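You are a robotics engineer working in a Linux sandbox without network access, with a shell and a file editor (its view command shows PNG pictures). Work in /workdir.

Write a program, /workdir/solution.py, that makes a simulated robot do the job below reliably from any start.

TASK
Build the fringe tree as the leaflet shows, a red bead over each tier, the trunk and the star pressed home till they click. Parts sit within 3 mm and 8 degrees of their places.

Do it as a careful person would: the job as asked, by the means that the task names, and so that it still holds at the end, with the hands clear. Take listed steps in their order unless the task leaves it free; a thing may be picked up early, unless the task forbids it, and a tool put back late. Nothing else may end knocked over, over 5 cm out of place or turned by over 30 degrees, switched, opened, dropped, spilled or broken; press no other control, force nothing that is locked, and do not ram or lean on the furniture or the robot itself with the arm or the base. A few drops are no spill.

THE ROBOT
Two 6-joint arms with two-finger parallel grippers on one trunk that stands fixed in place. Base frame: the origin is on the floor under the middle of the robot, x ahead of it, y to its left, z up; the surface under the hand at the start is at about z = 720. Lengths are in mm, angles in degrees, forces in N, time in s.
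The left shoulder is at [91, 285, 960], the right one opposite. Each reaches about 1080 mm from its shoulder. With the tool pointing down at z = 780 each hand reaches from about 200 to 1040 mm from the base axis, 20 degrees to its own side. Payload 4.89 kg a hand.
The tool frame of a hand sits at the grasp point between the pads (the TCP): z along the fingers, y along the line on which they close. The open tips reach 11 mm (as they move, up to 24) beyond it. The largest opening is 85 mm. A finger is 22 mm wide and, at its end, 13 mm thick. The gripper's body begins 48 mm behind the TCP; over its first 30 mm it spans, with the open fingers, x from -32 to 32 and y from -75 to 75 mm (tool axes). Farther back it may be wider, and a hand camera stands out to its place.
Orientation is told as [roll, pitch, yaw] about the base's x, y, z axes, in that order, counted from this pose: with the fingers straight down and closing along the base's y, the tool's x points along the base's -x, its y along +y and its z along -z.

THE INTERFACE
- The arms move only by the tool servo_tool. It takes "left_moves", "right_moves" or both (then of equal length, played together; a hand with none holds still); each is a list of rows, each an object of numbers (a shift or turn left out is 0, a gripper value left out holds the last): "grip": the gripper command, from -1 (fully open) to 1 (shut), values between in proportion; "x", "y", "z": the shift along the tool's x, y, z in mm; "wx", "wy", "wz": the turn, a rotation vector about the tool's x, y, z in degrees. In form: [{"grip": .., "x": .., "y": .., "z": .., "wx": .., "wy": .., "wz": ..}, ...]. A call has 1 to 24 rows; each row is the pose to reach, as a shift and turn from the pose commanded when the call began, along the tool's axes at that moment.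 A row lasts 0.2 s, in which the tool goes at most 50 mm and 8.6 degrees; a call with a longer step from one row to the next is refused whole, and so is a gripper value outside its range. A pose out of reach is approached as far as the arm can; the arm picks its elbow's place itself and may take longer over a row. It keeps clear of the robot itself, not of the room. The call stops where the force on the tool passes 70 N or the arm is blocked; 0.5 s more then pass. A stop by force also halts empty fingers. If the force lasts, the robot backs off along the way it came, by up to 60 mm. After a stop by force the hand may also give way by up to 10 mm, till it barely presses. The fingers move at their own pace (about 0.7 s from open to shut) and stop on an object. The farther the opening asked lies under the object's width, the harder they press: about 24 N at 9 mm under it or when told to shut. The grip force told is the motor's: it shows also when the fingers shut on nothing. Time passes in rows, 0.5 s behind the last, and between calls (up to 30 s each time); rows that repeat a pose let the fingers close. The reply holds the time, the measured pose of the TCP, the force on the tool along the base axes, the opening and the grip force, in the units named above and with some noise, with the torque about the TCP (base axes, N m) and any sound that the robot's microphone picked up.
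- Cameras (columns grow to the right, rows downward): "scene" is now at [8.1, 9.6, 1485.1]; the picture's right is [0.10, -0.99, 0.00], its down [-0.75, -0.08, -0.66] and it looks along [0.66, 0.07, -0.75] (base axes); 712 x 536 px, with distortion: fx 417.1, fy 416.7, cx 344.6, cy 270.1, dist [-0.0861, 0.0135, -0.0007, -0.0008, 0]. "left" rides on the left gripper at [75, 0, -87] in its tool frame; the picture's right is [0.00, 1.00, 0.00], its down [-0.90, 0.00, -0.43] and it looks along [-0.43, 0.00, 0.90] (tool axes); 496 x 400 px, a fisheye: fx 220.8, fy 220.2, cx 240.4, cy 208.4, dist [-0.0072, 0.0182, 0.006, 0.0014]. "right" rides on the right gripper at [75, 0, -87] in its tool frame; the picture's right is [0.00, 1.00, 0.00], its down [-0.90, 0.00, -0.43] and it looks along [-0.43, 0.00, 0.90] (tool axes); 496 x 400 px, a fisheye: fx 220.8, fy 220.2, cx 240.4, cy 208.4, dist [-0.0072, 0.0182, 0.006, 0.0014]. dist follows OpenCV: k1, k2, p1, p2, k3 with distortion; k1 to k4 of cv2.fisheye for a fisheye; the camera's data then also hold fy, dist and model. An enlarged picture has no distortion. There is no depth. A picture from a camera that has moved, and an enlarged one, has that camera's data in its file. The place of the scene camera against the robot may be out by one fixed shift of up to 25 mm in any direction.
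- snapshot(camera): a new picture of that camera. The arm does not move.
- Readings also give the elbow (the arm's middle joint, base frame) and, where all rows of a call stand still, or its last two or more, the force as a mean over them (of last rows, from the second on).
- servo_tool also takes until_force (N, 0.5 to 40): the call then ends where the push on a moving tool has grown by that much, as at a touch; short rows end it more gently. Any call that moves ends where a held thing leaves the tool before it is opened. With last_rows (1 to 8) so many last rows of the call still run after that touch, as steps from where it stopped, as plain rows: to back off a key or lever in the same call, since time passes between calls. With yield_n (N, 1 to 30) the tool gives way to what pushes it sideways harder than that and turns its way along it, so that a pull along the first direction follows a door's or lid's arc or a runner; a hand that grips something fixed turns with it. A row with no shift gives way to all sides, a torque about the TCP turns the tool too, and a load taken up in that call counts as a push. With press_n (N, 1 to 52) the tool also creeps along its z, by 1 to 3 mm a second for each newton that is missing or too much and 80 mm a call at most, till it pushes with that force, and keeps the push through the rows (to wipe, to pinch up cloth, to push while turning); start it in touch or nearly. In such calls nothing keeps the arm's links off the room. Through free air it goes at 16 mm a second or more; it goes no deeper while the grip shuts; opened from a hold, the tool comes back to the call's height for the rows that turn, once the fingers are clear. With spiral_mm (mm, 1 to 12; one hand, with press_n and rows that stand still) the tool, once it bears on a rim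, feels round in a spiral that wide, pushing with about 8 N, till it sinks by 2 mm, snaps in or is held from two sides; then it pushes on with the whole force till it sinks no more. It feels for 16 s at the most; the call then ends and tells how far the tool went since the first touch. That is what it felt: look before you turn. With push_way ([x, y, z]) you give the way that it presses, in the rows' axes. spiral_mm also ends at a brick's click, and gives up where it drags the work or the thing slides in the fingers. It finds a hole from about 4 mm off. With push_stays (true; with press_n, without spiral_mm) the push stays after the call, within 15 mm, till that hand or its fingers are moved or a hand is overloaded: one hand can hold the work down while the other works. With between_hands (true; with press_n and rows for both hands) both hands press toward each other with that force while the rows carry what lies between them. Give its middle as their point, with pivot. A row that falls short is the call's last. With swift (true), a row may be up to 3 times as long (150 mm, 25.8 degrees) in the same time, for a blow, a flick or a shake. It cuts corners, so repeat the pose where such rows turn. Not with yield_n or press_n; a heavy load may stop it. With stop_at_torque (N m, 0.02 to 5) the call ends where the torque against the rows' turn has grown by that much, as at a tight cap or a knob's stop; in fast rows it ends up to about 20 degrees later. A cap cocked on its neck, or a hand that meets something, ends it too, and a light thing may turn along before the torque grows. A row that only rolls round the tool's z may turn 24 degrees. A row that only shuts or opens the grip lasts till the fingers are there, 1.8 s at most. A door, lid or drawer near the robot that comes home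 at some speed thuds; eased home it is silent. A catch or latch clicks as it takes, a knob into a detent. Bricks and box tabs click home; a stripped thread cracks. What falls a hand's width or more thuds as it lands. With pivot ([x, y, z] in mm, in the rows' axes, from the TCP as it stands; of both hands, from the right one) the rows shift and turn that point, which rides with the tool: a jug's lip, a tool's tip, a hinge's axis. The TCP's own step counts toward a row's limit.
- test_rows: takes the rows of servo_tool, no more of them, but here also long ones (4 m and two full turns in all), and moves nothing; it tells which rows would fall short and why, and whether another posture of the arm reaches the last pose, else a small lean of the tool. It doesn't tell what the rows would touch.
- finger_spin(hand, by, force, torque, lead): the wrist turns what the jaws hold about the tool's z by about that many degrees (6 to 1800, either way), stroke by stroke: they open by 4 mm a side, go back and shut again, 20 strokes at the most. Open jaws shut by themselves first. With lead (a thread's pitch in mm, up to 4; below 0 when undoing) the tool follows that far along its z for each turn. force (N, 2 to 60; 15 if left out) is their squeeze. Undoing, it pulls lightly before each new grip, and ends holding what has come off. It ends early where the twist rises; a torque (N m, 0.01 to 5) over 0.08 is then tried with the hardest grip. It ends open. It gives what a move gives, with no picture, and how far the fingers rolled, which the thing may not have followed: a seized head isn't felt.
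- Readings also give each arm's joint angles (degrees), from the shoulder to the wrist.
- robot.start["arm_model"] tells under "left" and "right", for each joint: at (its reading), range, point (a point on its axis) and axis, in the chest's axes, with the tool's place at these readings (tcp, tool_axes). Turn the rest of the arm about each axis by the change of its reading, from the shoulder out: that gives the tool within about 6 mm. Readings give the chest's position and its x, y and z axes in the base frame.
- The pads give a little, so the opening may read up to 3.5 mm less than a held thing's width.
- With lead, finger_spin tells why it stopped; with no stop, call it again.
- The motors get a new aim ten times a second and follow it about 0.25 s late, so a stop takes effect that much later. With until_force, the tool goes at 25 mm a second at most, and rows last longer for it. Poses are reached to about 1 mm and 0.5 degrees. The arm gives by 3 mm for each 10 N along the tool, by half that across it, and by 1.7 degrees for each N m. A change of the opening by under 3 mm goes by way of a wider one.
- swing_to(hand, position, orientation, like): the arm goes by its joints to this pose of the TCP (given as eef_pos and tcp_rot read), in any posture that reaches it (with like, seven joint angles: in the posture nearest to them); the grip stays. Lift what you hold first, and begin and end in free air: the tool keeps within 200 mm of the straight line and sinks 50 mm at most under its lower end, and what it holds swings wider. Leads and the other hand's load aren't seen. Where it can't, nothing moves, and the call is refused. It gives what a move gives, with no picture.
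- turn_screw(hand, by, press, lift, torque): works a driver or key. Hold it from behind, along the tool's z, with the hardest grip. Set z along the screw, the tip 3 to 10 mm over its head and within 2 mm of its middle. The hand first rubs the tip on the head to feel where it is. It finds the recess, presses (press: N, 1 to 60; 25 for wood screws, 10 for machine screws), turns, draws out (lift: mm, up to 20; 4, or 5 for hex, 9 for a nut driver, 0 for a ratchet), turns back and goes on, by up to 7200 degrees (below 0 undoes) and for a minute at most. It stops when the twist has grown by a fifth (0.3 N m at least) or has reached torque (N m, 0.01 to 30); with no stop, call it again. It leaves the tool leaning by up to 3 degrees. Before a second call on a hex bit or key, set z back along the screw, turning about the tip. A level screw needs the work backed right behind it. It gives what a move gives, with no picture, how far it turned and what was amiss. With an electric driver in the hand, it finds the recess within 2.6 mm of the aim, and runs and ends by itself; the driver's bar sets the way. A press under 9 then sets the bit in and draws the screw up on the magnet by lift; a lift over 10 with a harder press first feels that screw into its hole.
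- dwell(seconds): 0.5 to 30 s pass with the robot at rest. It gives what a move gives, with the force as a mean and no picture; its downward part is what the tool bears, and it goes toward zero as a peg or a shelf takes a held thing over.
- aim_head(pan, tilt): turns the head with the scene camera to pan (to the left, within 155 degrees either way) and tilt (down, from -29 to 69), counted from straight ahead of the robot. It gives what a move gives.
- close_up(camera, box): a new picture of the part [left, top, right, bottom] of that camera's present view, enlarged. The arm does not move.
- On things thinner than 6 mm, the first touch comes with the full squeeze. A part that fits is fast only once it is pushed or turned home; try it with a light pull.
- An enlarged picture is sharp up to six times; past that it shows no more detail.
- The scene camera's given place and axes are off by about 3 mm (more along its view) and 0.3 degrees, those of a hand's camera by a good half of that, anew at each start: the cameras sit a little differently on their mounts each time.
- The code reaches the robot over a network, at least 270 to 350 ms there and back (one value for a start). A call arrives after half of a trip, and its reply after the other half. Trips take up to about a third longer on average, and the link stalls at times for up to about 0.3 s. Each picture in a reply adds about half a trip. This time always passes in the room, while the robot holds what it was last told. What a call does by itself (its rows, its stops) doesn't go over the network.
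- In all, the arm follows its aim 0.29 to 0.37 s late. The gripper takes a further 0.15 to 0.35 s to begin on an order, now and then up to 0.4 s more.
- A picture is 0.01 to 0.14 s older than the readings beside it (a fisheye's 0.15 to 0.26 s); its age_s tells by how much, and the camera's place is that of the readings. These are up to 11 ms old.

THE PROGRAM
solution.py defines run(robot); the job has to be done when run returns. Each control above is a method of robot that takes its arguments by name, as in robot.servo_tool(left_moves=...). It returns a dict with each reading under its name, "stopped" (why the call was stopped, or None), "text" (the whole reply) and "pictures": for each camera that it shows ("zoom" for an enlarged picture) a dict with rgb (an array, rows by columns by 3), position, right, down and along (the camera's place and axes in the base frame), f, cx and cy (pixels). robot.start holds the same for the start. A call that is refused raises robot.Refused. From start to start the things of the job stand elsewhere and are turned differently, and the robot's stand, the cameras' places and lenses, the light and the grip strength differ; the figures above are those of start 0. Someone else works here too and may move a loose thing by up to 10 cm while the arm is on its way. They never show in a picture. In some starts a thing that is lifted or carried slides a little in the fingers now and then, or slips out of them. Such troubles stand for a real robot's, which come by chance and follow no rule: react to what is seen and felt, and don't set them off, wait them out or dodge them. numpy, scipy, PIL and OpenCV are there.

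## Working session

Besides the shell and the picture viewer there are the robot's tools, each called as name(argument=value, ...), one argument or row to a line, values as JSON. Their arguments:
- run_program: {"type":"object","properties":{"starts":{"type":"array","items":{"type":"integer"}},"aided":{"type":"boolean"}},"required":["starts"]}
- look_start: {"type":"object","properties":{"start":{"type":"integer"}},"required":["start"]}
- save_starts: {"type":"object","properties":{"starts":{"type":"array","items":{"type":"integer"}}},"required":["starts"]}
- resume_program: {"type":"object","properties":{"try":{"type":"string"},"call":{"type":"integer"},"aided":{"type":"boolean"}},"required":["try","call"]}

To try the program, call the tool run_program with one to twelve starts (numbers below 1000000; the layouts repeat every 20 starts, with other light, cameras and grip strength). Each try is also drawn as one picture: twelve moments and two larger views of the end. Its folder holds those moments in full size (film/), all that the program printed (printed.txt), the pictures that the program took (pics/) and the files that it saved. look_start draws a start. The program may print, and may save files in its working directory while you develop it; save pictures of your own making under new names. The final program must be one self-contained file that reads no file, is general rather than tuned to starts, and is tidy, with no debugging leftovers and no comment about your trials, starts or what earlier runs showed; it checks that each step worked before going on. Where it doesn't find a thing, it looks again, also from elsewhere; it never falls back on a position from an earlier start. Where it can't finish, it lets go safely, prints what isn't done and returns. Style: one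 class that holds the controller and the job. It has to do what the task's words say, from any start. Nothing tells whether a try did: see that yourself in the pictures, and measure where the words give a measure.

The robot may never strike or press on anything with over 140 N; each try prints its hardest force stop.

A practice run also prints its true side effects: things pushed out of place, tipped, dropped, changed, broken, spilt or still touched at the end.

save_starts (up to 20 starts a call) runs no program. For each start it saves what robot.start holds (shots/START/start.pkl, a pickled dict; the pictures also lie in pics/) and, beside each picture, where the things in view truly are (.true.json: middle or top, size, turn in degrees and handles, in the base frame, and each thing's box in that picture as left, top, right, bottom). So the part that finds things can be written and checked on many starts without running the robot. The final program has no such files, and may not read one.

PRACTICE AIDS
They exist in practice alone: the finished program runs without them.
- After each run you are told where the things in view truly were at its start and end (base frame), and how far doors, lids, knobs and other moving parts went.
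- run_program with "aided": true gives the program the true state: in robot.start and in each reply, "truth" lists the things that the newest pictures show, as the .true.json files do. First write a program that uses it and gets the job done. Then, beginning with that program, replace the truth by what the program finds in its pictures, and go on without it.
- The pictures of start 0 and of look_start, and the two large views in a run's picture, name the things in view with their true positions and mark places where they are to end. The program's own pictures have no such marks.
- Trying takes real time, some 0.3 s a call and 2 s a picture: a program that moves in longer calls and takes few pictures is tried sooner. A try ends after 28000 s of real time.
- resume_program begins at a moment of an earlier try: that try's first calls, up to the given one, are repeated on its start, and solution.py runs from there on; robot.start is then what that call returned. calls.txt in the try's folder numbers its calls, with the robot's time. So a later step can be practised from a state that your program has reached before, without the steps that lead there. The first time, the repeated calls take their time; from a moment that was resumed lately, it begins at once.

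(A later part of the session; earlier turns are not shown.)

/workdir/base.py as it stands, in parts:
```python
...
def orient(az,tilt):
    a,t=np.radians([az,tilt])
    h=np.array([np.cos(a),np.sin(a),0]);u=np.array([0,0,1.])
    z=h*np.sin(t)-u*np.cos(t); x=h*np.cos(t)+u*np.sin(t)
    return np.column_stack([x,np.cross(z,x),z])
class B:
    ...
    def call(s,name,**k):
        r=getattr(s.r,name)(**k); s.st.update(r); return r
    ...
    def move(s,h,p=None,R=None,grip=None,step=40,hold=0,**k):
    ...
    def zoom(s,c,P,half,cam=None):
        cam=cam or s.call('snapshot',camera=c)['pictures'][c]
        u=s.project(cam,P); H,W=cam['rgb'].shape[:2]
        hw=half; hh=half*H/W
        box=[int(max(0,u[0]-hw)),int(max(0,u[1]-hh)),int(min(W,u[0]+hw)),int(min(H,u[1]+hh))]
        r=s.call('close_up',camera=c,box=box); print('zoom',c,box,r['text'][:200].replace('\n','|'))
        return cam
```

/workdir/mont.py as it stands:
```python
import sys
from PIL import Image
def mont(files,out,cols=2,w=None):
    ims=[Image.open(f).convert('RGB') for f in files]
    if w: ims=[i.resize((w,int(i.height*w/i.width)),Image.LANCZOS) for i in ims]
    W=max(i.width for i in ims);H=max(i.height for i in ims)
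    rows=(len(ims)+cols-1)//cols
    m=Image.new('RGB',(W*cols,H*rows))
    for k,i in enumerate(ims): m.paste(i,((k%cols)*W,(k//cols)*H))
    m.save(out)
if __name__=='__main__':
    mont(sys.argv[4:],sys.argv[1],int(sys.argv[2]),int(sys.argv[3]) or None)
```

run_program(
  starts=[0],
  aided=true,
)

```text
start 0: the program ran to its end; ended at 43 s after 33 calls; force stops 0; side effects: none; picture: runs/003_start0/film.png
truly, at the start (base frame, mm): tree stand middle [543.0, 151.0, 743.0], turned 165.0 degrees; largest fringe tier middle [713.0, 34.0, 744.0], turned 86.0 degrees; spacer bead middle [562.0, 281.0, 727.0], turned -162.0 degrees; large fringe tier middle [723.0, 221.0, 742.0], turned 47.0 degrees; spacer bead middle [437.0, 297.0, 727.0], turned 3.0 degrees; medium fringe tier middle [453.0, -21.0, 740.0], turned -76.0 degrees; spacer bead middle [753.0, 436.0, 727.0], turned -37.0 degrees; small fringe tier middle [635.0, 418.0, 738.0], turned 132.0 degrees; spacer bead middle [524.0, 406.0, 727.0], turned 92.0 degrees; smallest fringe tier middle [401.0, -136.0, 736.0], turned -179.0 degrees; spacer bead middle [513.0, 351.0, 727.0], turned 69.0 degrees; tree trunk middle [826.0, -186.0, 832.0], turned -64.0 degrees; wooden star middle [754.0, -221.0, 779.0], turned -64.0 degrees; blue cord arch middle [665.0, 621.0, 770.0], turned 0.0 degrees; green cord arch middle [665.0, 665.0, 784.0], turned 0.0 degrees; orange cord arch middle [665.0, 709.0, 798.0], turned 0.0 degrees
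truly, at the end (base frame, mm): tree stand middle [543.0, 151.0, 743.0], turned 165.0 degrees; largest fringe tier middle [713.0, 34.0, 744.0], turned 86.0 degrees; spacer bead middle [562.0, 281.0, 727.0], turned -162.0 degrees; large fringe tier middle [723.0, 221.0, 742.0], turned 47.0 degrees; spacer bead middle [437.0, 297.0, 727.0], turned 3.0 degrees; medium fringe tier middle [453.0, -21.0, 740.0], turned -76.0 degrees; spacer bead middle [753.0, 436.0, 727.0], turned -37.0 degrees; small fringe tier middle [635.0, 418.0, 738.0], turned 132.0 degrees; spacer bead middle [524.0, 406.0, 727.0], turned 92.0 degrees; smallest fringe tier middle [401.0, -136.0, 736.0], turned -179.0 degrees; spacer bead middle [513.0, 351.0, 727.0], turned 69.0 degrees; tree trunk middle [826.0, -186.0, 832.0], turned -64.0 degrees; wooden star middle [754.0, -221.0, 779.0], turned -64.0 degrees; trunk holder middle [790.0, -203.0, 740.0], turned -64.0 degrees; blue cord arch middle [665.0, 621.0, 770.0], turned 0.0 degrees; green cord arch middle [665.0, 665.0, 784.0], turned 0.0 degrees
s own
zoom right [139, 187, 339, 349] 1.96 times; it has an f, cx and cy of its own
move right t 16.8 at [539.8 150.3 862. ] err [-3.2 -0.7  2. ] [0.1  0.26 0.11] None F [0.4, 0.5, 0.2] T [-0.02, 0.01, -0.04] w 85.1 0.1 q [26.1, 40.4, 0.0, 102.4, 170.4, 46.3, 127.3] []
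zoom right [201, 249, 285, 317] 5.34 times; it has an f, cx and cy of its own
move right t 19.9 at [714.9  33.1 798.1] err [ 1.9 -0.9 -1.9] [-0.1  -0.26 -0.21] None F [0.1, -0.4, 0.3] T [0.02, 0.02, -0.01] w 85.1 0.0 q [11.4, 51.9, 0.0, 86.2, 151.6, 41.5, 107.5] []
zoom right [194, 239, 278, 306] 5.44 times; it has an f, cx and cy of its own
move right t 22.4 at [713.   34.2 901.8] err [0.  0.2 1.8] [-0.1   0.13  0.15] None F [-0.4, -0.3, -0.8] T [-0.02, -0.01, -0.04] w 85.1 0.1 q [11.4, 42.3, 0.0, 85.3, 140.6, 41.4, 107.3] []
move right t 25.0 at [564.7 283.2 900.8] err [2.7 2.2 0.8] [ 0.2  -0.19 -0.23] None F [-0.2, 0.2, -0.1] T [-0.03, 0.0, -0.04] w 85.1 0.1 q [35.1, 48.6, 0.0, 79.6, 163.0, 51.3, 137.8] []
move right t 26.4 at [562.8 280.3 831.2] err [ 0.8 -0.7  1.2] [0.2  0.32 0.28] None F [0.6, 0.5, -0.4] T [0.02, -0.01, 0.02] w 85.1 0.1 q [34.8, 54.6, 0.0, 80.1, 168.7, 50.6, 137.2] []
zoom right [197, 249, 281, 317] 5.34 times; it has an f, cx and cy of its own
move right t 29.3 at [558.5 279.  998.8] err [-3.5 -2.  -1.2] [-0.1  -0.19 -0.33] None F [0.1, -0.5, 0.5] T [0.0, -0.04, 0.01] w 85.1 0.1 q [35.2, 40.3, 0.0, 78.0, 153.1, 51.6, 137.8] []
move right t 33.1 at [ 602.2 -245.9 1047.6] err [ 2.2  4.1 -2.4] [0.1  0.06 0.08] None F [-0.4, -1.1, -0.5] T [0.02, -0.01, 0.02] w 85.1 0.1 q [-15.5, 9.1, 0.0, 102.8, 94.1, 42.4, 66.6] []
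move right t 35.5 at [ 600.3 -250.4 1002.1] err [ 0.3 -0.4  2.1] [-0.2 -0.   0. ] None F [0.0, -0.3, -0.6] T [0.02, 0.03, 0.01] w 85.1 0.0 q [3.8, 11.1, 0.0, 98.8, 109.8, 90.2, 93.8] []
move right t 38.9 at [ 600.1 -251.3  999.1] err [ 0.1 -1.3 -0.9] [ 0.1  0.2 -0. ] None F [0.2, -0.2, 1.3] T [0.0, 0.05, -0.03] w 85.1 0.0 q [3.6, 11.2, 0.0, 99.0, 110.0, 89.9, 3.7] []
move left t 40.5 at [ 597.1  501.4 1099.1] err [-2.9  1.4 -0.9] [-0.1 -0.1 -0. ] None F [-0.1, 0.2, 0.2] T [-0.03, -0.01, 0.01] w 85.3 0.1 q [-23.0, 4.9, 0.0, 91.3, 96.2, 89.9, -23.0] []
zoom scene [436, 146, 496, 191] 11.43 times; it has an f, cx and cy of its own
zoom scene [424, 192, 484, 238] 11.47 times; it has an f, cx and cy of its own
zoom scene [398, 154, 518, 245] 5.75 times; it has an f, cx and cy of its own
zoom scene [440, 216, 500, 261] 11.53 times; it has an f, cx and cy of its own
```

```bash
cd /workdir; head -50 runs/003_start0/printed.txt | cut -c1-260; P=runs/003_start0/pics; ls $P/*.png;  python mont.py /tmp/a.png 3 600 $(ls $P/*zoom.png | head -6); python mont.py /tmp/b.png 2 0 $(ls $P/*zoom.png | tail -4)
```

```text
move right t 1.3 at [ 552.8 -151.1 1101.2] err [ 0.8 -1.1  1.2] [ 0.1 -0.1  0. ] None F [-0.4, -0.4, 0.0] T [0.01, -0.03, 0.02] w 85.3 0.0 q [14.8, 7.4, 0.0, 88.2, 95.7, 89.9, 14.8] []
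time: 1.3
left_eef_pos: [560.0, 396.3, 1043.7]
left_tcp_rot: [0.0, 0.0, 0.0]
left_ft_force: [-0.9, -0.2, 0.2]
left_torque: [0.0, 0.0, 0.0]
left_gripper_width: 85.3
left_finger_force: 0.0
left_joint angles: [-12.8, 0.4, 0.0, 104.3, 104.7, 90.0, -12.8]
left_elbow: [64.7, 416.8, 1383.8]
right_eef_pos: [552.8, -151.1, 1101.2]
right_tcp_rot: [0.1, -0.1, 0.0]
right_ft_force: [-0.4, -0.4, 0.0]
right_torque: [0.01, -0.03, 0.02]
right_gripper_width: 85.3
right_finger_force: 0.0
right_joint angles: [14.8, 7.4, 0.0, 88.2, 95.7, 89.9, 14.8]
right_elbow: [111.7, -397.2, 1378.9]
right joints allow a turn about the tool's z of: [160.0, -190.0]
chest position: [0.1, 0.3, 960.1]
chest axes: [[1.0, 0.0, 0.0], [0.0, 1.0, 0.0], [0.0, 0.0, 1.0]]
head pan, tilt: [5.8, 48.7]
move right t 2.9 at [ 552.9 -149.9 1100.3] err [0.9 0.1 0.3] [-0.1  0.1 -0. ] None F [-1.1, 0.4, -0.2] T [0.02, 0.01, -0.01] w 85.3 0.0 q [14.9, 7.5, 0.0, 88.2, 95.7, 90.0, 14.9] []
time: 2.9
left_eef_pos: [560.0, 396.4, 1043.7]
left_tcp_rot: [0.0, 0.0, 0.0]
left_ft_force: [0.1, -0.3, -0.7]
left_mean force: [0.1, -0.24, -0.18]
left_torque: [0.0, -0.01, -0.01]
left_gripper_width: 85.3
left_finger_force: 0.1
left_joint angles: [-12.8, 0.4, 0.0, 104.3, 104.7, 90.0, -12.8]
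left_elbow: [64.7, 416.8, 1383.8]
right_eef_pos: [552.9, -149.9, 1100.3]
right_tcp_rot: [0.0, 0.0, 0.0]
right_ft_force: [-1.1, 0.4, -0.2]
right_mean force: [-0.02, 0.18, -0.12]
right_torque: [0.02, 0.01, -0.01]
right_gripper_width: 85.3
right_finger_force: 0.0
right_joint angles: [14.9, 7.5, 0.0, 88.2, 95.7, 90.0, 14.9]
right_elbow: [111.5, -400.8, 1381.4]
right joints allow a turn about the tool's z of: [160.0, -190.0]
chest position: [0.1, 0.3, 960.1]
chest axes: [[1.0, 0.0, 0.0], [0.0, 1.0, 0.0], [0.0, 0.0, 1.0]]
head pan, tilt: [5.8, 48.7]
move right t 6.3 at [499.3 -98.9 999.2] err [-0.7  1.1 -0.8] [-0.2  0.1  0.2] None F [0.2, 0.7, 0.0] T [0.01, -0.02, 0.01] w 85.3 0.1 q [22.0, 8.4, 0.0, 102.4, 110.5, 90.2, 111.8] []
move right t 8.7 at [ 498.7 -100.2  999.4] err [-1.3 -0.2 -0.6] [ 0.3  -0.32 -0.08] None F [0.4, 0.6, -0.5] T [0.01, 0.0, -0.04] w 21.2 0.0 q [0.0, 2.8, 0.0, 123.3, 126.5, 39.7, 90.1] []
move right t 9.9 at [500.9 -99.8 999.2] err [ 0.9  0.2 -0.8] [-0.2   0.19 -0.07] None F [0.0, -0.3, 0.1] T [0.0, 0.02, -0.01] w 21.2 0.1 q [0.2, 3.2, 0.0, 122.6, 125.9, 40.2, 90.4] []
move left t 11.3 at [ 601.6  394.5 1045.3] err [ 1.6 -1.5  1.3] [0.  0.1 0. ] None F [0.0, 0.2, 0.7] T [-0.01, 0.01, 0.0] w 85.3 0.0 q [-11.6, 6.1, 0.0, 97.9, 104.0, 90.0, -11.6] []
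runs/003_start0/pics/000_left.png
runs/003_start0/pics/000_right.png
runs/003_start0/pics/000_scene.png
runs/003_start0/pics/008_scene.png
runs/003_start0/pics/009_zoom.png
runs/003_start0/pics/010_scene.png
runs/003_start0/pics/011_zoom.png
runs/003_start0/pics/012_right.png
runs/003_start0/pics/013_zoom.png
runs/003_start0/pics/015_right.png
runs/003_start0/pics/016_zoom.png
runs/003_start0/pics/019_right.png
runs/003_start0/pics/020_zoom.png
runs/003_start0/pics/025_right.png
runs/003_start0/pics/026_zoom.png
runs/003_start0/pics/034_scene.png
runs/003_start0/pics/035_zoom.png
runs/003_start0/pics/036_zoom.png
runs/003_start0/pics/037_zoom.png
runs/003_start0/pics/038_zoom.png
```

View /tmp/a.png

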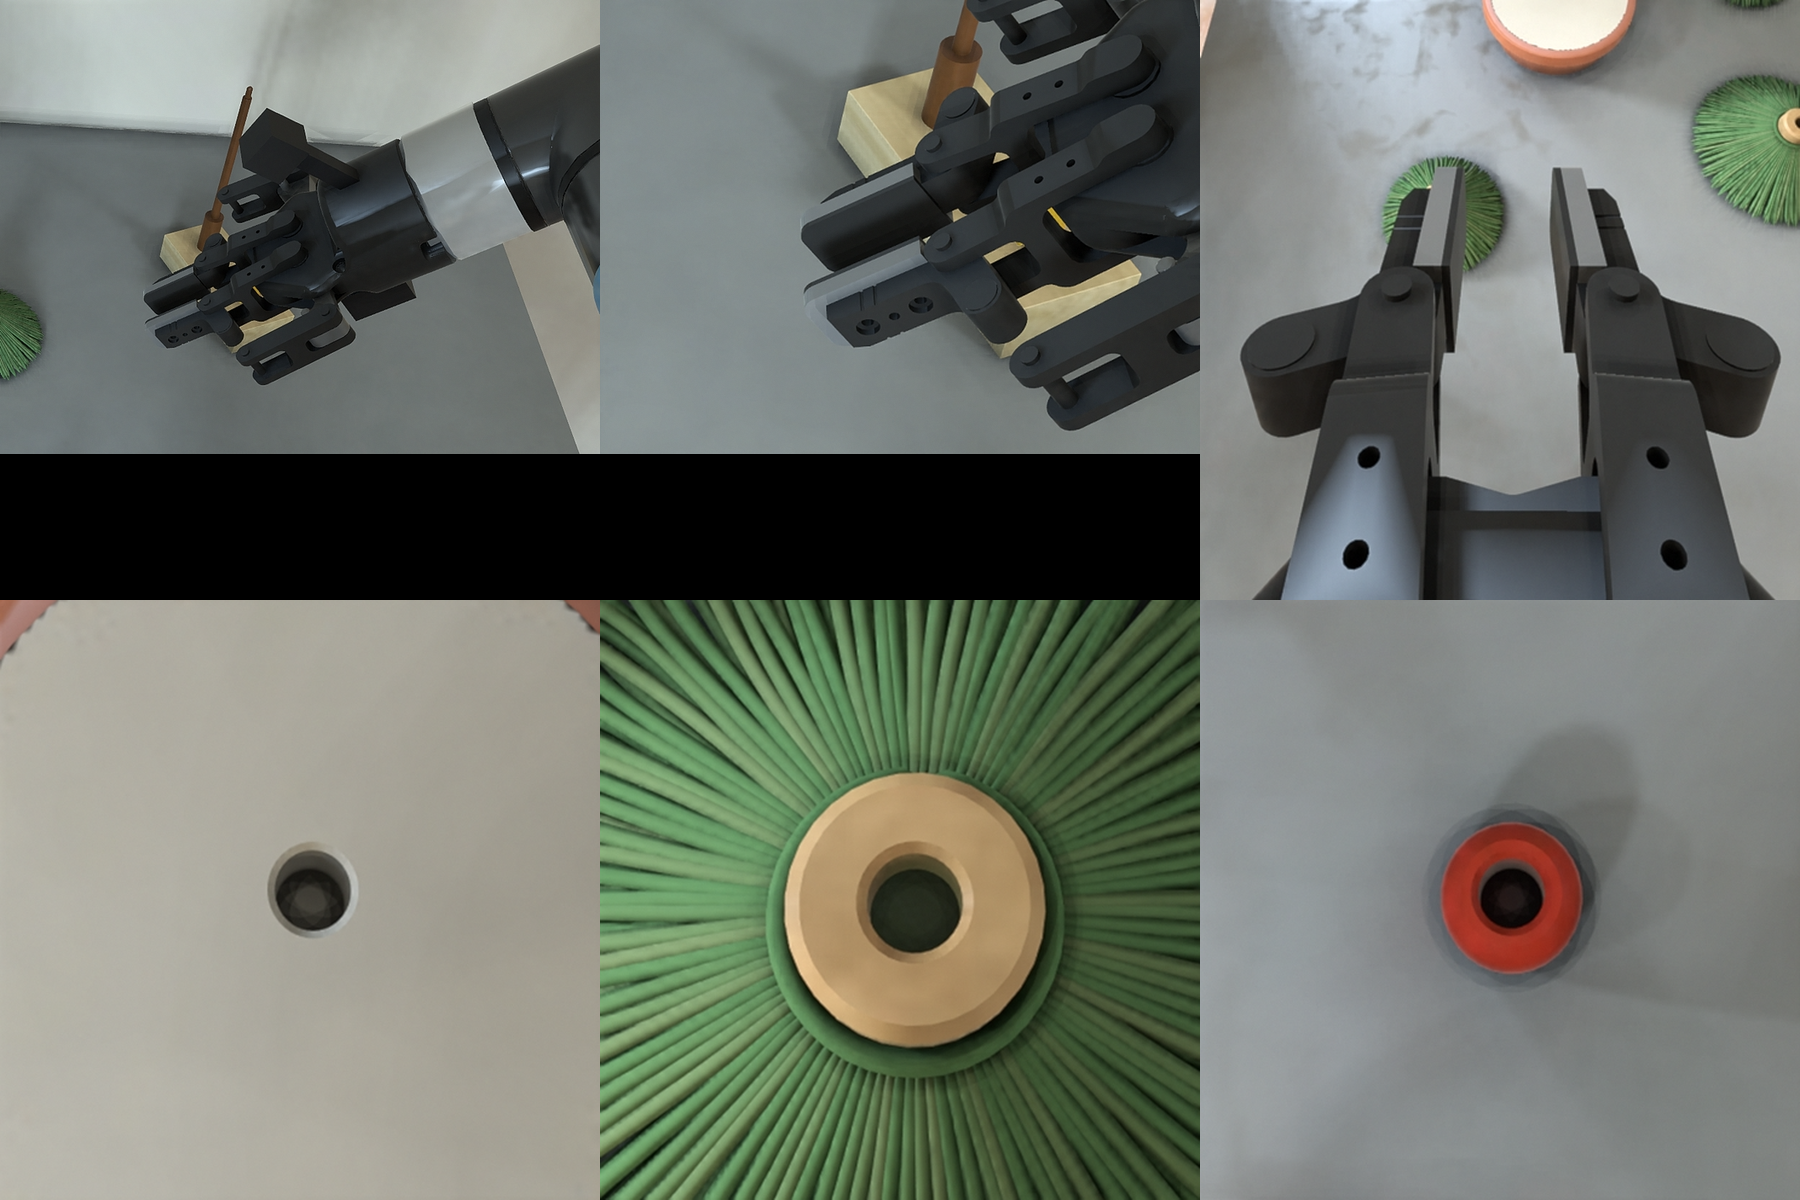

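View /tmp/b.png

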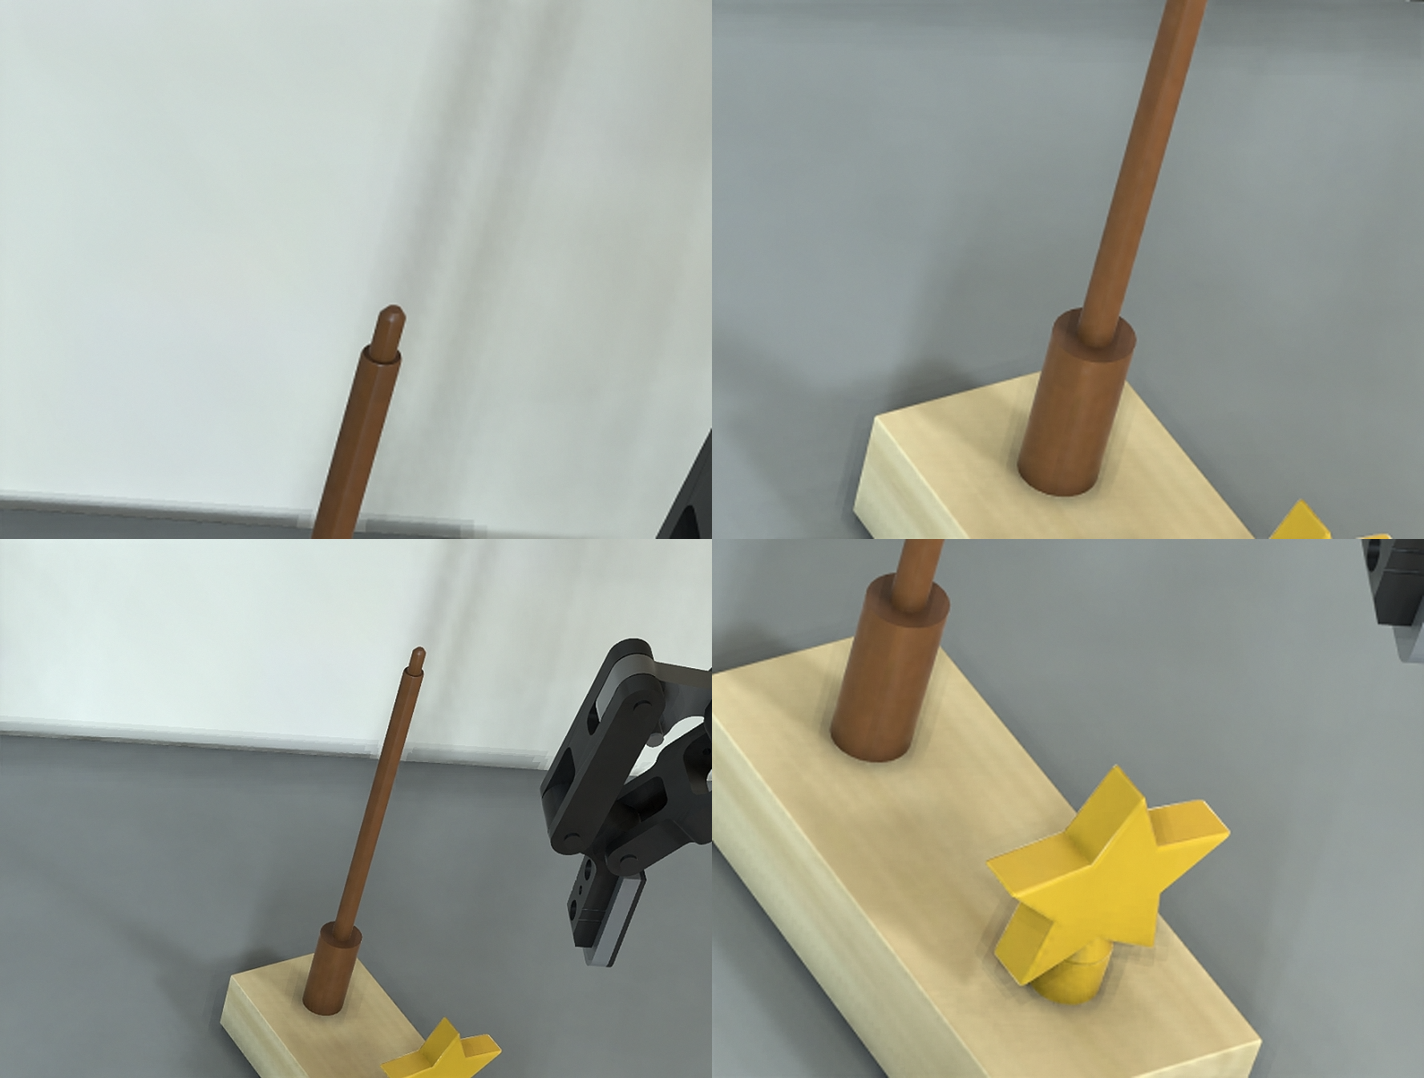

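```bash
cd /workdir; cat > an.py <<'E'
import json,numpy as np,cv2
from PIL import Image
def load(p):
    c=json.load(open(p+'.json')); c={k:(np.array(v,float) if isinstance(v,list) else v) for k,v in c.items()}
    c['rgb']=np.array(Image.open(p+'.png').convert('RGB')); return c
def ray(c,u,v):
    return c['along']+c['right']*(u-c['cx'])/c['f']+c['down']*(v-c['cy'])/c['f']
def onplane(c,u,v,n,d):
    r=ray(c,u,v); n=np.array(n,float); return c['position']+r*(d-n@c['position'])/(n@r)
def rect(c,o,ex,ey,half,res):
    """resample the picture on the plane through o, with grid ticks"""
    o,ex,ey=map(lambda a:np.array(a,float),(o,ex,ey))
    a=np.arange(-half[0],half[0],res); b=np.arange(half[1],-half[1],-res)
    P=o+a[None,:,None]*ex+b[:,None,None]*ey-c['position']
    z=P@c['along']; u=c['cx']+c['f']*(P@c['right'])/z; v=c['cy']+c['f']*(P@c['down'])/z
    im=cv2.remap(c['rgb'],u.astype('f4'),v.astype('f4'),cv2.INTER_CUBIC)
    return im
def grid(im,half,res,step,off=(0,0)):
    im=im.copy()
    for k in np.arange(-400,400,step):
        x=int(round((k+half[0])/res)); y=int(round((half[1]-k)/res))
        if 0<=x<im.shape[1]:
            im[::4,x]=(0,255,255); cv2.putText(im,'%g'%(k+off[0]),(x+1,10),0,.35,(255,0,255),1)
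        if 0<=y<im.shape[0]:
            im[y,::4]=(0,255,255); cv2.putText(im,'%g'%(k+off[1]),(0,y-1),0,.35,(255,0,255),1)
    return im
E
cat > exp.py <<'E'
def run(robot):
    b=B(robot)
    b.move('left',[600,500,1100])
    def side(P,az,half,dist=200,dz=0):
        R=orient(az,85)@np.diag([1,1,1.])
        look=R@np.array([-.43,0,.9]); 
        cam=np.array(P,float)-np.array([np.cos(np.radians(az)),np.sin(np.radians(az)),0])*dist+[0,0,dz]
        return R,cam-R@np.array([75,0,-87.])
    b.move('right',[552,-150,1100])
    b.move('right',[552,-100,1100],orient(90,0))
    b.move('right',[500,-100,1100],orient(90,90),grip=0.5,hold=3)
    b.move('left',[800,200,1150],hold=3)
    b.move('left',[800,200,1150],orient(-90,0),hold=3)
    b.move('left',[800,0,1250],orient(-120,0),hold=3)
    b.zoom('scene',[500,-160,1130],110)
    b.zoom('left',[500,-160,1130],90)
    b.move('left',[800,200,1150],orient(-90,0),hold=3)
    b.move('left',[600,500,1100],orient(180,0))
    b.move('right',[500,-100,1100],orient(90,0),grip=-1)
    b.move('right',[500,-100,1100],orient(180,0))
    # camera on the lower side: side views
    Rs=orient(180,-60)
    b.move('right',[500,-100,1100],Rs)
    b.move('right',[700,-186,960],Rs,hold=3)
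    b.zoom('right',[826,-186,925],42)
    b.move('right',[700,-186,900],Rs,hold=3)
    b.zoom('right',[826,-186,850],70)
    b.move('right',[690,-221,860],Rs,hold=3)
    c=b.zoom('right',[826,-186,785],42)
    b.zoom('right',[754,-221,785],60,c)
    b.move('right',[690,-221,900],Rs,hold=3)
    b.move('right',[660,34,900],Rs,hold=3)
    b.move('right',[660,34,810],Rs,hold=3)
    b.zoom('right',[713,34,760],42)
    b.move('right',[660,34,900],Rs,hold=3)
    b.move('right',[400,297,900],Rs,hold=3)
    b.move('right',[400,297,800],Rs,hold=3)
    b.zoom('right',[437,297,727],42)
    b.move('right',[400,297,900],Rs,hold=3)
E
cat base.py exp.py > solution.py
python - <<'E'
from an import *
P='runs/003_start0/pics/'
o=[]
for n,p in [('016',(543,151,766)),('020',(713,34,768)),('026',(562,281,735))]:
    c=load(P+n+'_zoom'); o.append(grid(rect(c,p,(1,0,0),(0,1,0),(18,18),.06),(18,18),.06,2))
Image.fromarray(np.hstack(o)).save('/tmp/a.png')
E
```

```text
(no output)
```

View /tmp/a.png

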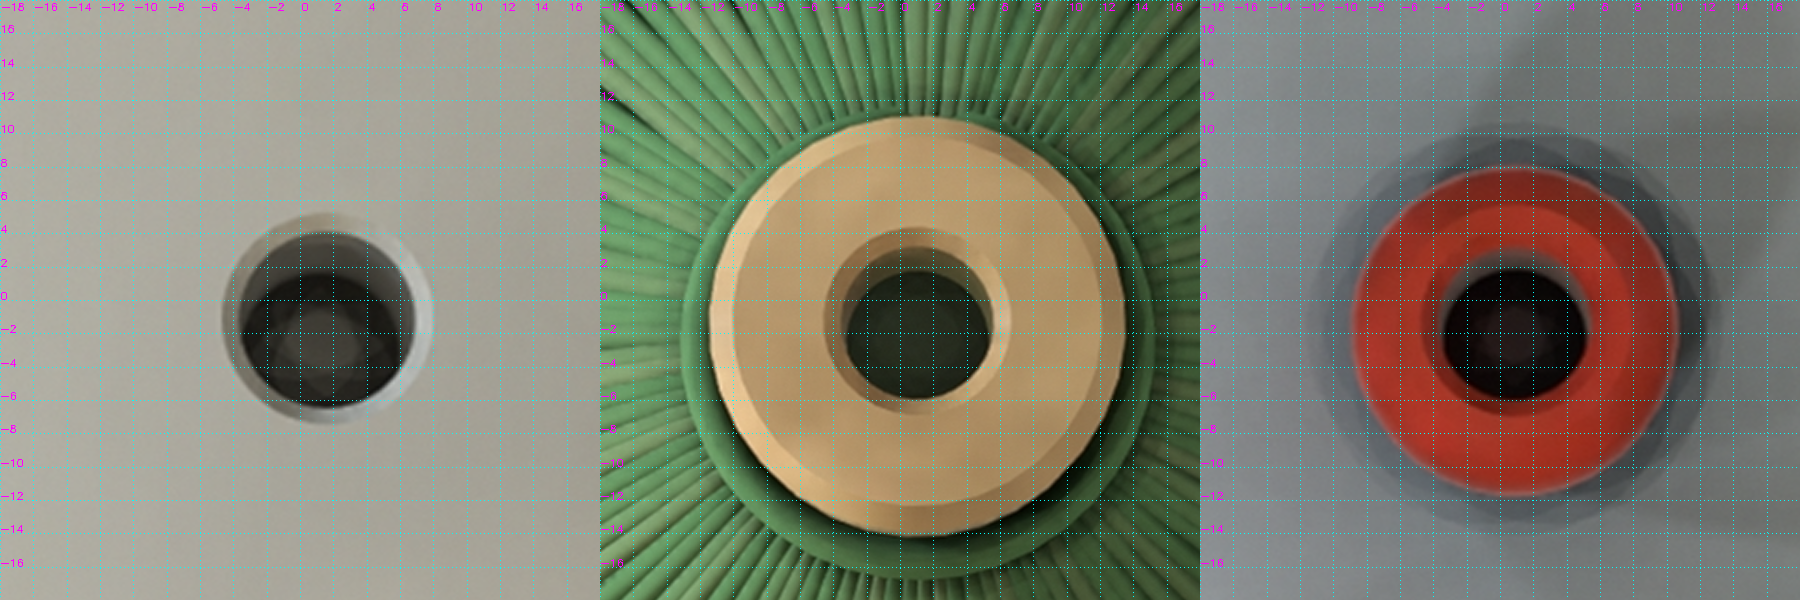

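run_program(
  starts=[0],
)

```text
start 0: the program crashed; ended at 22 s after 11 calls; force stops 0; side effects: none; picture: runs/004_start0/film.png
truly, at the start (base frame, mm): tree stand middle [543.0, 151.0, 743.0], turned 165.0 degrees; largest fringe tier middle [713.0, 34.0, 744.0], turned 86.0 degrees; spacer bead middle [562.0, 281.0, 727.0], turned -162.0 degrees; large fringe tier middle [723.0, 221.0, 742.0], turned 47.0 degrees; spacer bead middle [437.0, 297.0, 727.0], turned 3.0 degrees; medium fringe tier middle [453.0, -21.0, 740.0], turned -76.0 degrees; spacer bead middle [753.0, 436.0, 727.0], turned -37.0 degrees; small fringe tier middle [635.0, 418.0, 738.0], turned 132.0 degrees; spacer bead middle [524.0, 406.0, 727.0], turned 92.0 degrees; smallest fringe tier middle [401.0, -136.0, 736.0], turned -179.0 degrees; spacer bead middle [513.0, 351.0, 727.0], turned 69.0 degrees; tree trunk middle [826.0, -186.0, 832.0], turned -64.0 degrees; wooden star middle [754.0, -221.0, 779.0], turned -64.0 degrees; blue cord arch middle [665.0, 621.0, 770.0], turned 0.0 degrees; green cord arch middle [665.0, 665.0, 784.0], turned 0.0 degrees; orange cord arch middle [665.0, 709.0, 798.0], turned 0.0 degrees
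truly, at the end (base frame, mm): tree stand middle [543.0, 151.0, 743.0], turned 165.0 degrees; largest fringe tier middle [713.0, 34.0, 744.0], turned 86.0 degrees; spacer bead middle [562.0, 281.0, 727.0], turned -162.0 degrees; large fringe tier middle [723.0, 221.0, 742.0], turned 47.0 degrees; spacer bead middle [437.0, 297.0, 727.0], turned 3.0 degrees; medium fringe tier middle [453.0, -21.0, 740.0], turned -76.0 degrees; small fringe tier middle [635.0, 418.0, 738.0], turned 132.0 degrees; spacer bead middle [524.0, 406.0, 727.0], turned 92.0 degrees; smallest fringe tier middle [401.0, -136.0, 736.0], turned -179.0 degrees; spacer bead middle [513.0, 351.0, 727.0], turned 69.0 degrees; tree trunk middle [826.0, -186.0, 832.0], turned -64.0 degrees; wooden star middle [754.0, -221.0, 779.0], turned -64.0 degrees
move left t 1.7 at [ 600.7  498.9 1097.4] err [ 0.7 -1.1 -2.6] [-0.1  0.   0. ] None F [-0.1, 0.2, -0.1] T [-0.02, -0.01, -0.02] w 85.3 0.1 q [-22.5, 5.5, 0.0, 90.9, 96.3, 89.9, -22.5] []
move right t 3.1 at [ 552.2 -148.9 1101.3] err [0.2 1.1 1.3] [ 0.1 -0.1  0. ] None F [0.5, -0.3, 0.2] T [-0.03, 0.01, -0.01] w 85.3 0.0 q [15.0, 7.5, 0.0, 88.1, 95.7, 89.9, 15.0] []
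move right t 6.5 at [ 552.5 -100.9 1099. ] err [ 0.5 -0.9 -1. ] [-0.3  0.3  0.1] None F [0.2, -0.1, 0.2] T [0.0, 0.02, 0.02] w 85.3 0.0 q [19.8, 11.2, 0.0, 84.0, 94.8, 90.2, 109.7] []
move right t 10.7 at [ 498.8  -99.8 1099.2] err [-1.2  0.2 -0.8] [ 0.38 -0.11 -0.  ] None F [-0.6, -0.5, -0.1] T [0.0, 0.0, -0.04] w 21.2 0.0 q [-7.4, 11.1, 0.0, 106.2, 24.3, 7.4, -3.0] []
move left t 14.3 at [ 800.3  201.6 1150.8] err [0.3 1.6 0.8] [0. 0. 0.] None F [1.0, -0.1, -0.3] T [0.0, -0.02, -0.01] w 85.3 0.0 q [6.4, 42.4, 0.0, 29.9, 72.3, 90.0, 6.4] []
move left t 18.3 at [ 798.2  199.7 1152.2] err [-1.8 -0.3  2.2] [ 0.1  0.1 -0.1] None F [0.0, 0.5, -1.3] T [-0.02, 0.02, 0.01] w 85.3 0.0 q [6.6, 42.3, 0.0, 29.9, 72.1, 90.0, 96.5] []
move left t 20.0 at [ 798.2  143.2 1178.3] err [ -1.8 143.2 -71.7] [-0.1  -0.29 21.8 ] None F [-1.2, -0.4, -0.6] T [0.02, -0.02, 0.02] w 85.3 0.1 q [10.8, 55.1, 0.0, 1.3, 56.8, 90.0, 92.6] []
zoom scene [389, 101, 609, 267] 3.05 times; it has an f, cx and cy of its own
Traceback (most recent call last):
  File "solution.py", line 63, in run
    b.zoom('left',[500,-160,1130],90)
    ~~~~~~^^^^^^^^^^^^^^^^^^^^^^^^^^^
  File "solution.py", line 46, in zoom
    r=s.call('close_up',camera=c,box=box); print('zoom',c,box,r['text'][:200].replace('\n','|'))
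  File "solution.py", line 13, in call
    r=getattr(s.r,name)(**k); s.st.update(r); return r
Refused: -39 is not a number from 0 to 400
```

```bash
cd /workdir; cat > exp.py <<'E'
def run(robot):
    b=B(robot)
    b.move('left',[600,500,1100])
    b.move('right',[552,-150,1100])
    b.move('right',[552,-100,1100],orient(90,0))
    b.move('right',[450,0,1150],orient(90,55),grip=0.5,hold=3)
    b.call('aim_head',pan=0,tilt=30)
    b.zoom('scene',[450,-60,1200],130)
    b.move('right',[450,0,1150],orient(90,0),hold=3)
    b.move('right',[450,0,1250],orient(90,0),hold=3)
    b.zoom('scene',[450,0,1320],150)
    b.move('right',[450,0,1250],orient(180,0),hold=3)
    b.zoom('scene',[450,0,1320],150)
    b.move('right',[500,-100,1100],orient(180,0),grip=-1)
    # camera on the lower side: side views
    Rs=orient(180,-60)
    b.move('right',[500,-100,1100],Rs)
    b.move('right',[760,-186,960],Rs,hold=3)
    b.zoom('right',[826,-186,925],42)
    b.move('right',[760,-186,900],Rs,hold=3)
    b.zoom('right',[826,-186,850],70)
    b.move('right',[700,-221,900],Rs,hold=3)
    b.move('right',[700,-221,840],Rs,hold=3)
    c=b.zoom('right',[826,-186,785],42)
    b.zoom('right',[754,-221,785],60,c)
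    b.move('right',[690,-221,900],Rs,hold=3)
    b.move('right',[660,34,900],Rs,hold=3)
    b.move('right',[660,34,810],Rs,hold=3)
    b.zoom('right',[713,34,760],42)
    b.move('right',[660,34,900],Rs,hold=3)
    b.move('right',[420,297,900],Rs,hold=3)
    b.move('right',[420,297,800],Rs,hold=3)
    b.zoom('right',[437,297,727],42)
    b.move('right',[420,297,900],Rs,hold=3)
E
cat base.py exp.py > solution.py
```

```text
(no output)
```

run_program(
  starts=[0],
  aided=true,
)

```text
start 0: the program ran to its end; ended at 56 s after 38 calls; force stops 0; side effects: none; picture: runs/005_start0/film.png
truly, at the start (base frame, mm): tree stand middle [543.0, 151.0, 743.0], turned 165.0 degrees; largest fringe tier middle [713.0, 34.0, 744.0], turned 86.0 degrees; spacer bead middle [562.0, 281.0, 727.0], turned -162.0 degrees; large fringe tier middle [723.0, 221.0, 742.0], turned 47.0 degrees; spacer bead middle [437.0, 297.0, 727.0], turned 3.0 degrees; medium fringe tier middle [453.0, -21.0, 740.0], turned -76.0 degrees; spacer bead middle [753.0, 436.0, 727.0], turned -37.0 degrees; small fringe tier middle [635.0, 418.0, 738.0], turned 132.0 degrees; spacer bead middle [524.0, 406.0, 727.0], turned 92.0 degrees; smallest fringe tier middle [401.0, -136.0, 736.0], turned -179.0 degrees; spacer bead middle [513.0, 351.0, 727.0], turned 69.0 degrees; tree trunk middle [826.0, -186.0, 832.0], turned -64.0 degrees; wooden star middle [754.0, -221.0, 779.0], turned -64.0 degrees; blue cord arch middle [665.0, 621.0, 770.0], turned 0.0 degrees; green cord arch middle [665.0, 665.0, 784.0], turned 0.0 degrees; orange cord arch middle [665.0, 709.0, 798.0], turned 0.0 degrees
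truly, at the end (base frame, mm): tree stand middle [543.0, 151.0, 743.0], turned 165.0 degrees; largest fringe tier middle [713.0, 34.0, 744.0], turned 86.0 degrees; spacer bead middle [562.0, 281.0, 727.0], turned -162.0 degrees; large fringe tier middle [723.0, 221.0, 742.0], turned 47.0 degrees; spacer bead middle [437.0, 297.0, 727.0], turned 3.0 degrees; medium fringe tier middle [453.0, -21.0, 740.0], turned -76.0 degrees; spacer bead middle [753.0, 436.0, 727.0], turned -37.0 degrees; small fringe tier middle [635.0, 418.0, 738.0], turned 132.0 degrees; spacer bead middle [524.0, 406.0, 727.0], turned 92.0 degrees; smallest fringe tier middle [401.0, -136.0, 736.0], turned -179.0 degrees; spacer bead middle [513.0, 351.0, 727.0], turned 69.0 degrees; tree trunk middle [826.0, -186.0, 832.0], turned -64.0 degrees; wooden star middle [754.0, -221.0, 779.0], turned -64.0 degrees; blue cord arch middle [665.0, 621.0, 770.0], turned 0.0 degrees; green cord arch middle [665.0, 665.0, 784.0], turned 0.0 degrees; orange cord arch middle [665.0, 709.0, 798.0], turned 0.0 degrees
[-0.1  0.3 -0.3] [-0.25  0.1  -0.23] None F [-0.5, 0.2, 0.3] T [0.02, 0.02, -0.02] w 85.2 0.1 q [11.4, 34.7, 0.0, 108.5, 202.7, 100.2, 5.7] []
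zoom right [197, 174, 281, 242] 5.78 times; it has an f, cx and cy of its own
move right t 33.7 at [ 760.8 -186.9  900.2] err [ 0.8 -0.9  0.2] [0.25 0.1  0.23] None F [0.2, -0.5, 0.3] T [0.02, 0.02, -0.02] w 85.2 0.1 q [11.0, 41.8, 0.0, 108.8, 210.0, 99.2, 5.6] []
zoom right [170, 132, 310, 245] 3.28 times; it has an f, cx and cy of its own
move right t 36.7 at [ 697.1 -221.6  900.6] err [-2.9 -0.6  0.6] [ 0.2   0.1  -0.35] None F [0.3, 0.5, -0.5] T [0.03, 0.01, 0.01] w 85.2 0.1 q [8.5, 37.0, 0.0, 121.1, 217.8, 97.5, 4.6] []
move right t 38.7 at [ 702.  -221.6  838.8] err [ 2.  -0.6 -1.2] [-0.2  -0.2   0.15] None F [-0.2, 0.3, -0.4] T [-0.01, 0.05, 0.0] w 85.2 0.2 q [8.3, 46.6, 0.0, 119.1, 225.6, 97.2, 3.9] []
zoom right [230, 160, 314, 228] 5.61 times; it has an f, cx and cy of its own
zoom right [180, 132, 300, 229] 3.86 times; it has an f, cx and cy of its own
move right t 42.0 at [ 689.3 -218.6  899.5] err [-0.7  2.4 -0.5] [-0.2  -0.2   0.15] None F [-0.7, -0.8, -1.3] T [-0.01, 0.02, -0.01] w 85.2 0.1 q [8.9, 37.0, 0.0, 122.1, 219.0, 97.8, 4.2] []
move right t 45.0 at [657.8  32.4 898.2] err [-2.2 -1.6 -1.8] [ 0.1   0.2  -0.03] None F [0.3, 1.4, 0.3] T [-0.01, -0.02, -0.01] w 85.2 0.1 q [36.3, 44.8, 0.0, 100.5, 199.5, 120.8, 20.4] []
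move right t 47.2 at [660.8  34.8 811.7] err [0.8 0.8 1.7] [ 0.1   0.2  -0.03] None F [-0.4, 0.1, 1.0] T [0.04, 0.01, 0.02] w 85.2 0.1 q [36.4, 55.3, 0.0, 97.9, 207.3, 120.8, 20.4] []
zoom right [196, 150, 280, 218] 5.69 times; it has an f, cx and cy of its own
move right t 50.4 at [660.   33.1 901.2] err [ 0.  -0.9  1.2] [ 0.15 -0.    0.06] None F [-0.2, -0.3, 0.2] T [0.03, -0.01, 0.0] w 85.2 0.2 q [36.3, 44.8, 0.0, 100.2, 199.4, 120.7, 20.2] []
move right t 53.0 at [473.8 238.9 899. ] err [ 53.8 -58.1  -1. ] [ 0.05 -0.1  -0.21] None F [-0.5, 0.0, 0.2] T [0.03, 0.02, 0.0] w 85.2 0.1 q [61.6, 49.7, 0.0, 85.6, 174.7, 139.8, 43.0] []
move right t 54.1 at [474.  238.8 899.2] err [ 54.  -58.2  99.2] [ 0.05 -0.1  -0.21] None F [0.2, -0.5, -0.4] T [0.01, -0.01, 0.03] w 85.2 0.0 q [61.6, 49.7, 0.0, 85.6, 174.8, 139.8, 42.9] []
zoom right [287, 0, 371, 18] 3.15 times; it has an f, cx and cy of its own
move right t 56.3 at [474.  238.8 899.2] err [ 54.  -58.2  -0.8] [ 0.05 -0.1  -0.21] None F [0.3, 0.1, -0.4] T [-0.02, -0.01, 0.02] w 85.2 0.1 q [61.6, 49.7, 0.0, 85.6, 174.8, 139.8, 42.9] []
```

```bash
cd /workdir; ls runs/005_start0/pics/*zoom.png; head -12 runs/005_start0/printed.txt | cut -c1-200; python - <<'E'
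from an import *
from base import orient
import glob
Z=[f[:-4] for f in sorted(glob.glob('runs/005_start0/pics/*zoom.png'))]
o=[]
for z,p,R in [(Z[0],(450,0,1150),orient(90,55)),(Z[1],(450,0,1250),orient(90,0)),(Z[2],(450,0,1250),orient(180,0))]:
    c=load(z); ex=R[:,0] if z!=Z[2] else R[:,1]
    p=np.array(p)-R[:,2]*100
    o.append(grid(rect(c,p,ex,-R[:,2],(120,140),.4),(120,140),.4,20,(0,100)))
Image.fromarray(np.clip(255*(np.hstack(o)/255.)**.7,0,255).astype('u1')).save('/tmp/a.png')
o=[]
for z,p,h in [(Z[3],(826,-186,920),(20,30)),(Z[5],(826,-186,780),(20,30)),(Z[6],(754,-221,785),(30,30)),(Z[7],(713,34,760),(20,30))]:
    c=load(z); d=np.array(p)-c['position']; ex=np.array([d[1],-d[0],0]); ex/=np.linalg.norm(ex)
    if z==Z[6]: ex=np.array([np.cos(np.radians(-64)),np.sin(np.radians(-64)),0])
    print(np.degrees(np.arctan2(-d[2],np.hypot(*d[:2]))))
    o.append(grid(rect(c,p,ex,(0,0,1),h,.1),h,.1,5,(0,p[2])))
Image.fromarray(np.hstack(o)).save('/tmp/b.png')
E
```

```text
runs/005_start0/pics/008_zoom.png
runs/005_start0/pics/013_zoom.png
runs/005_start0/pics/016_zoom.png
runs/005_start0/pics/022_zoom.png
runs/005_start0/pics/026_zoom.png
runs/005_start0/pics/031_zoom.png
runs/005_start0/pics/032_zoom.png
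runs/005_start0/pics/038_zoom.png
runs/005_start0/pics/044_zoom.png
move left t 1.7 at [ 600.7  498.9 1097.4] err [ 0.7 -1.1 -2.6] [-0.1  0.   0. ] None F [-0.1, 0.2, -0.1] T [-0.02, -0.01, -0.02] w 85.3 0.1 q [-22.5, 5.5, 0.0, 90.9, 96.3, 89.9, -22.5] []
move right t 3.1 at [ 552.2 -148.9 1101.3] err [0.2 1.1 1.3] [ 0.1 -0.1  0. ] None F [0.5, -0.3, 0.2] T [-0.03, 0.01, -0.01] w 85.3 0.0 q [15.0, 7.5, 0.0, 88.1, 95.7, 89.9, 15.0] []
move right t 6.5 at [ 552.5 -100.9 1099. ] err [ 0.5 -0.9 -1. ] [-0.3  0.3  0.1] None F [0.2, -0.1, 0.2] T [0.0, 0.02, 0.02] w 85.3 0.0 q [19.8, 11.2, 0.0, 84.0, 94.8, 90.2, 109.7] []
move right t 9.5 at [4.4740e+02 3.0000e-01 1.1489e+03] err [-2.6  0.3 -1.1] [ 0.2  -0.11 -0.26] None F [-0.6, -0.5, -0.1] T [0.0, 0.0, -0.04] w 21.2 0.0 q [12.3, -5.7, 0.0, 114.4, 126.3, 36.8, 111.5] 
zoom scene [261, 223, 521, 418] 2.67 times; it has an f, cx and cy of its own
move right t 15.0 at [ 4.5190e+02 -5.0000e-01  1.1517e+03] err [ 1.9 -0.5  1.7] [ 0.1 -0.1  0.2] None F [0.0, -0.1, 0.3] T [0.02, -0.05, -0.01] w 21.2 0.0 q [33.4, 8.9, 0.0, 79.1, 88.2, 90.0, 123.2] [
move right t 17.2 at [ 452.8   -2.1 1250.8] err [ 2.8 -2.1  0.8] [ 0.1 -0.1  0.2] None F [-0.3, 0.0, 0.4] T [0.01, 0.02, 0.01] w 21.2 0.0 q [33.2, 11.1, 0.0, 61.7, 73.1, 89.9, 123.0] []
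zoom scene [194, 121, 494, 347] 2.32 times; it has an f, cx and cy of its own
move right t 22.1 at [ 446.3    3.  1248. ] err [-3.7  3.  -2. ] [-0.1  0.  -0.2] None F [-0.2, -0.3, 0.5] T [0.02, 0.0, -0.01] w 21.2 0.1 q [34.1, 11.1, 0.0, 62.2, 73.2, 90.1, 34.3] []
zoom scene [194, 121, 494, 347] 2.32 times; it has an f, cx and cy of its own
move right t 25.0 at [ 498.5 -102.9 1097.4] err [-1.5 -2.9 -2.6] [ 0.   0.4 -0.2] None F [0.0, -0.6, 0.1] T [-0.04, 0.0, -0.01] w 85.2 0.0 q [21.5, 4.9, 0.0, 91.5, 96.0, 89.9, 21.7] []
move right t 27.6 at [ 502.8  -97.9 1103.1] err [2.8 2.1 3.1] [-0.1  -0.4   0.33] None F [0.5, -1.3, -0.3] T [0.03, 0.02, -0.01] w 85.2 0.2 q [34.3, 1.3, 0.0, 127.3, 184.2, 119.1, 18.3] []
6.167465872273306
9.096112067597556
11.437044426212497
10.988207024117292
```

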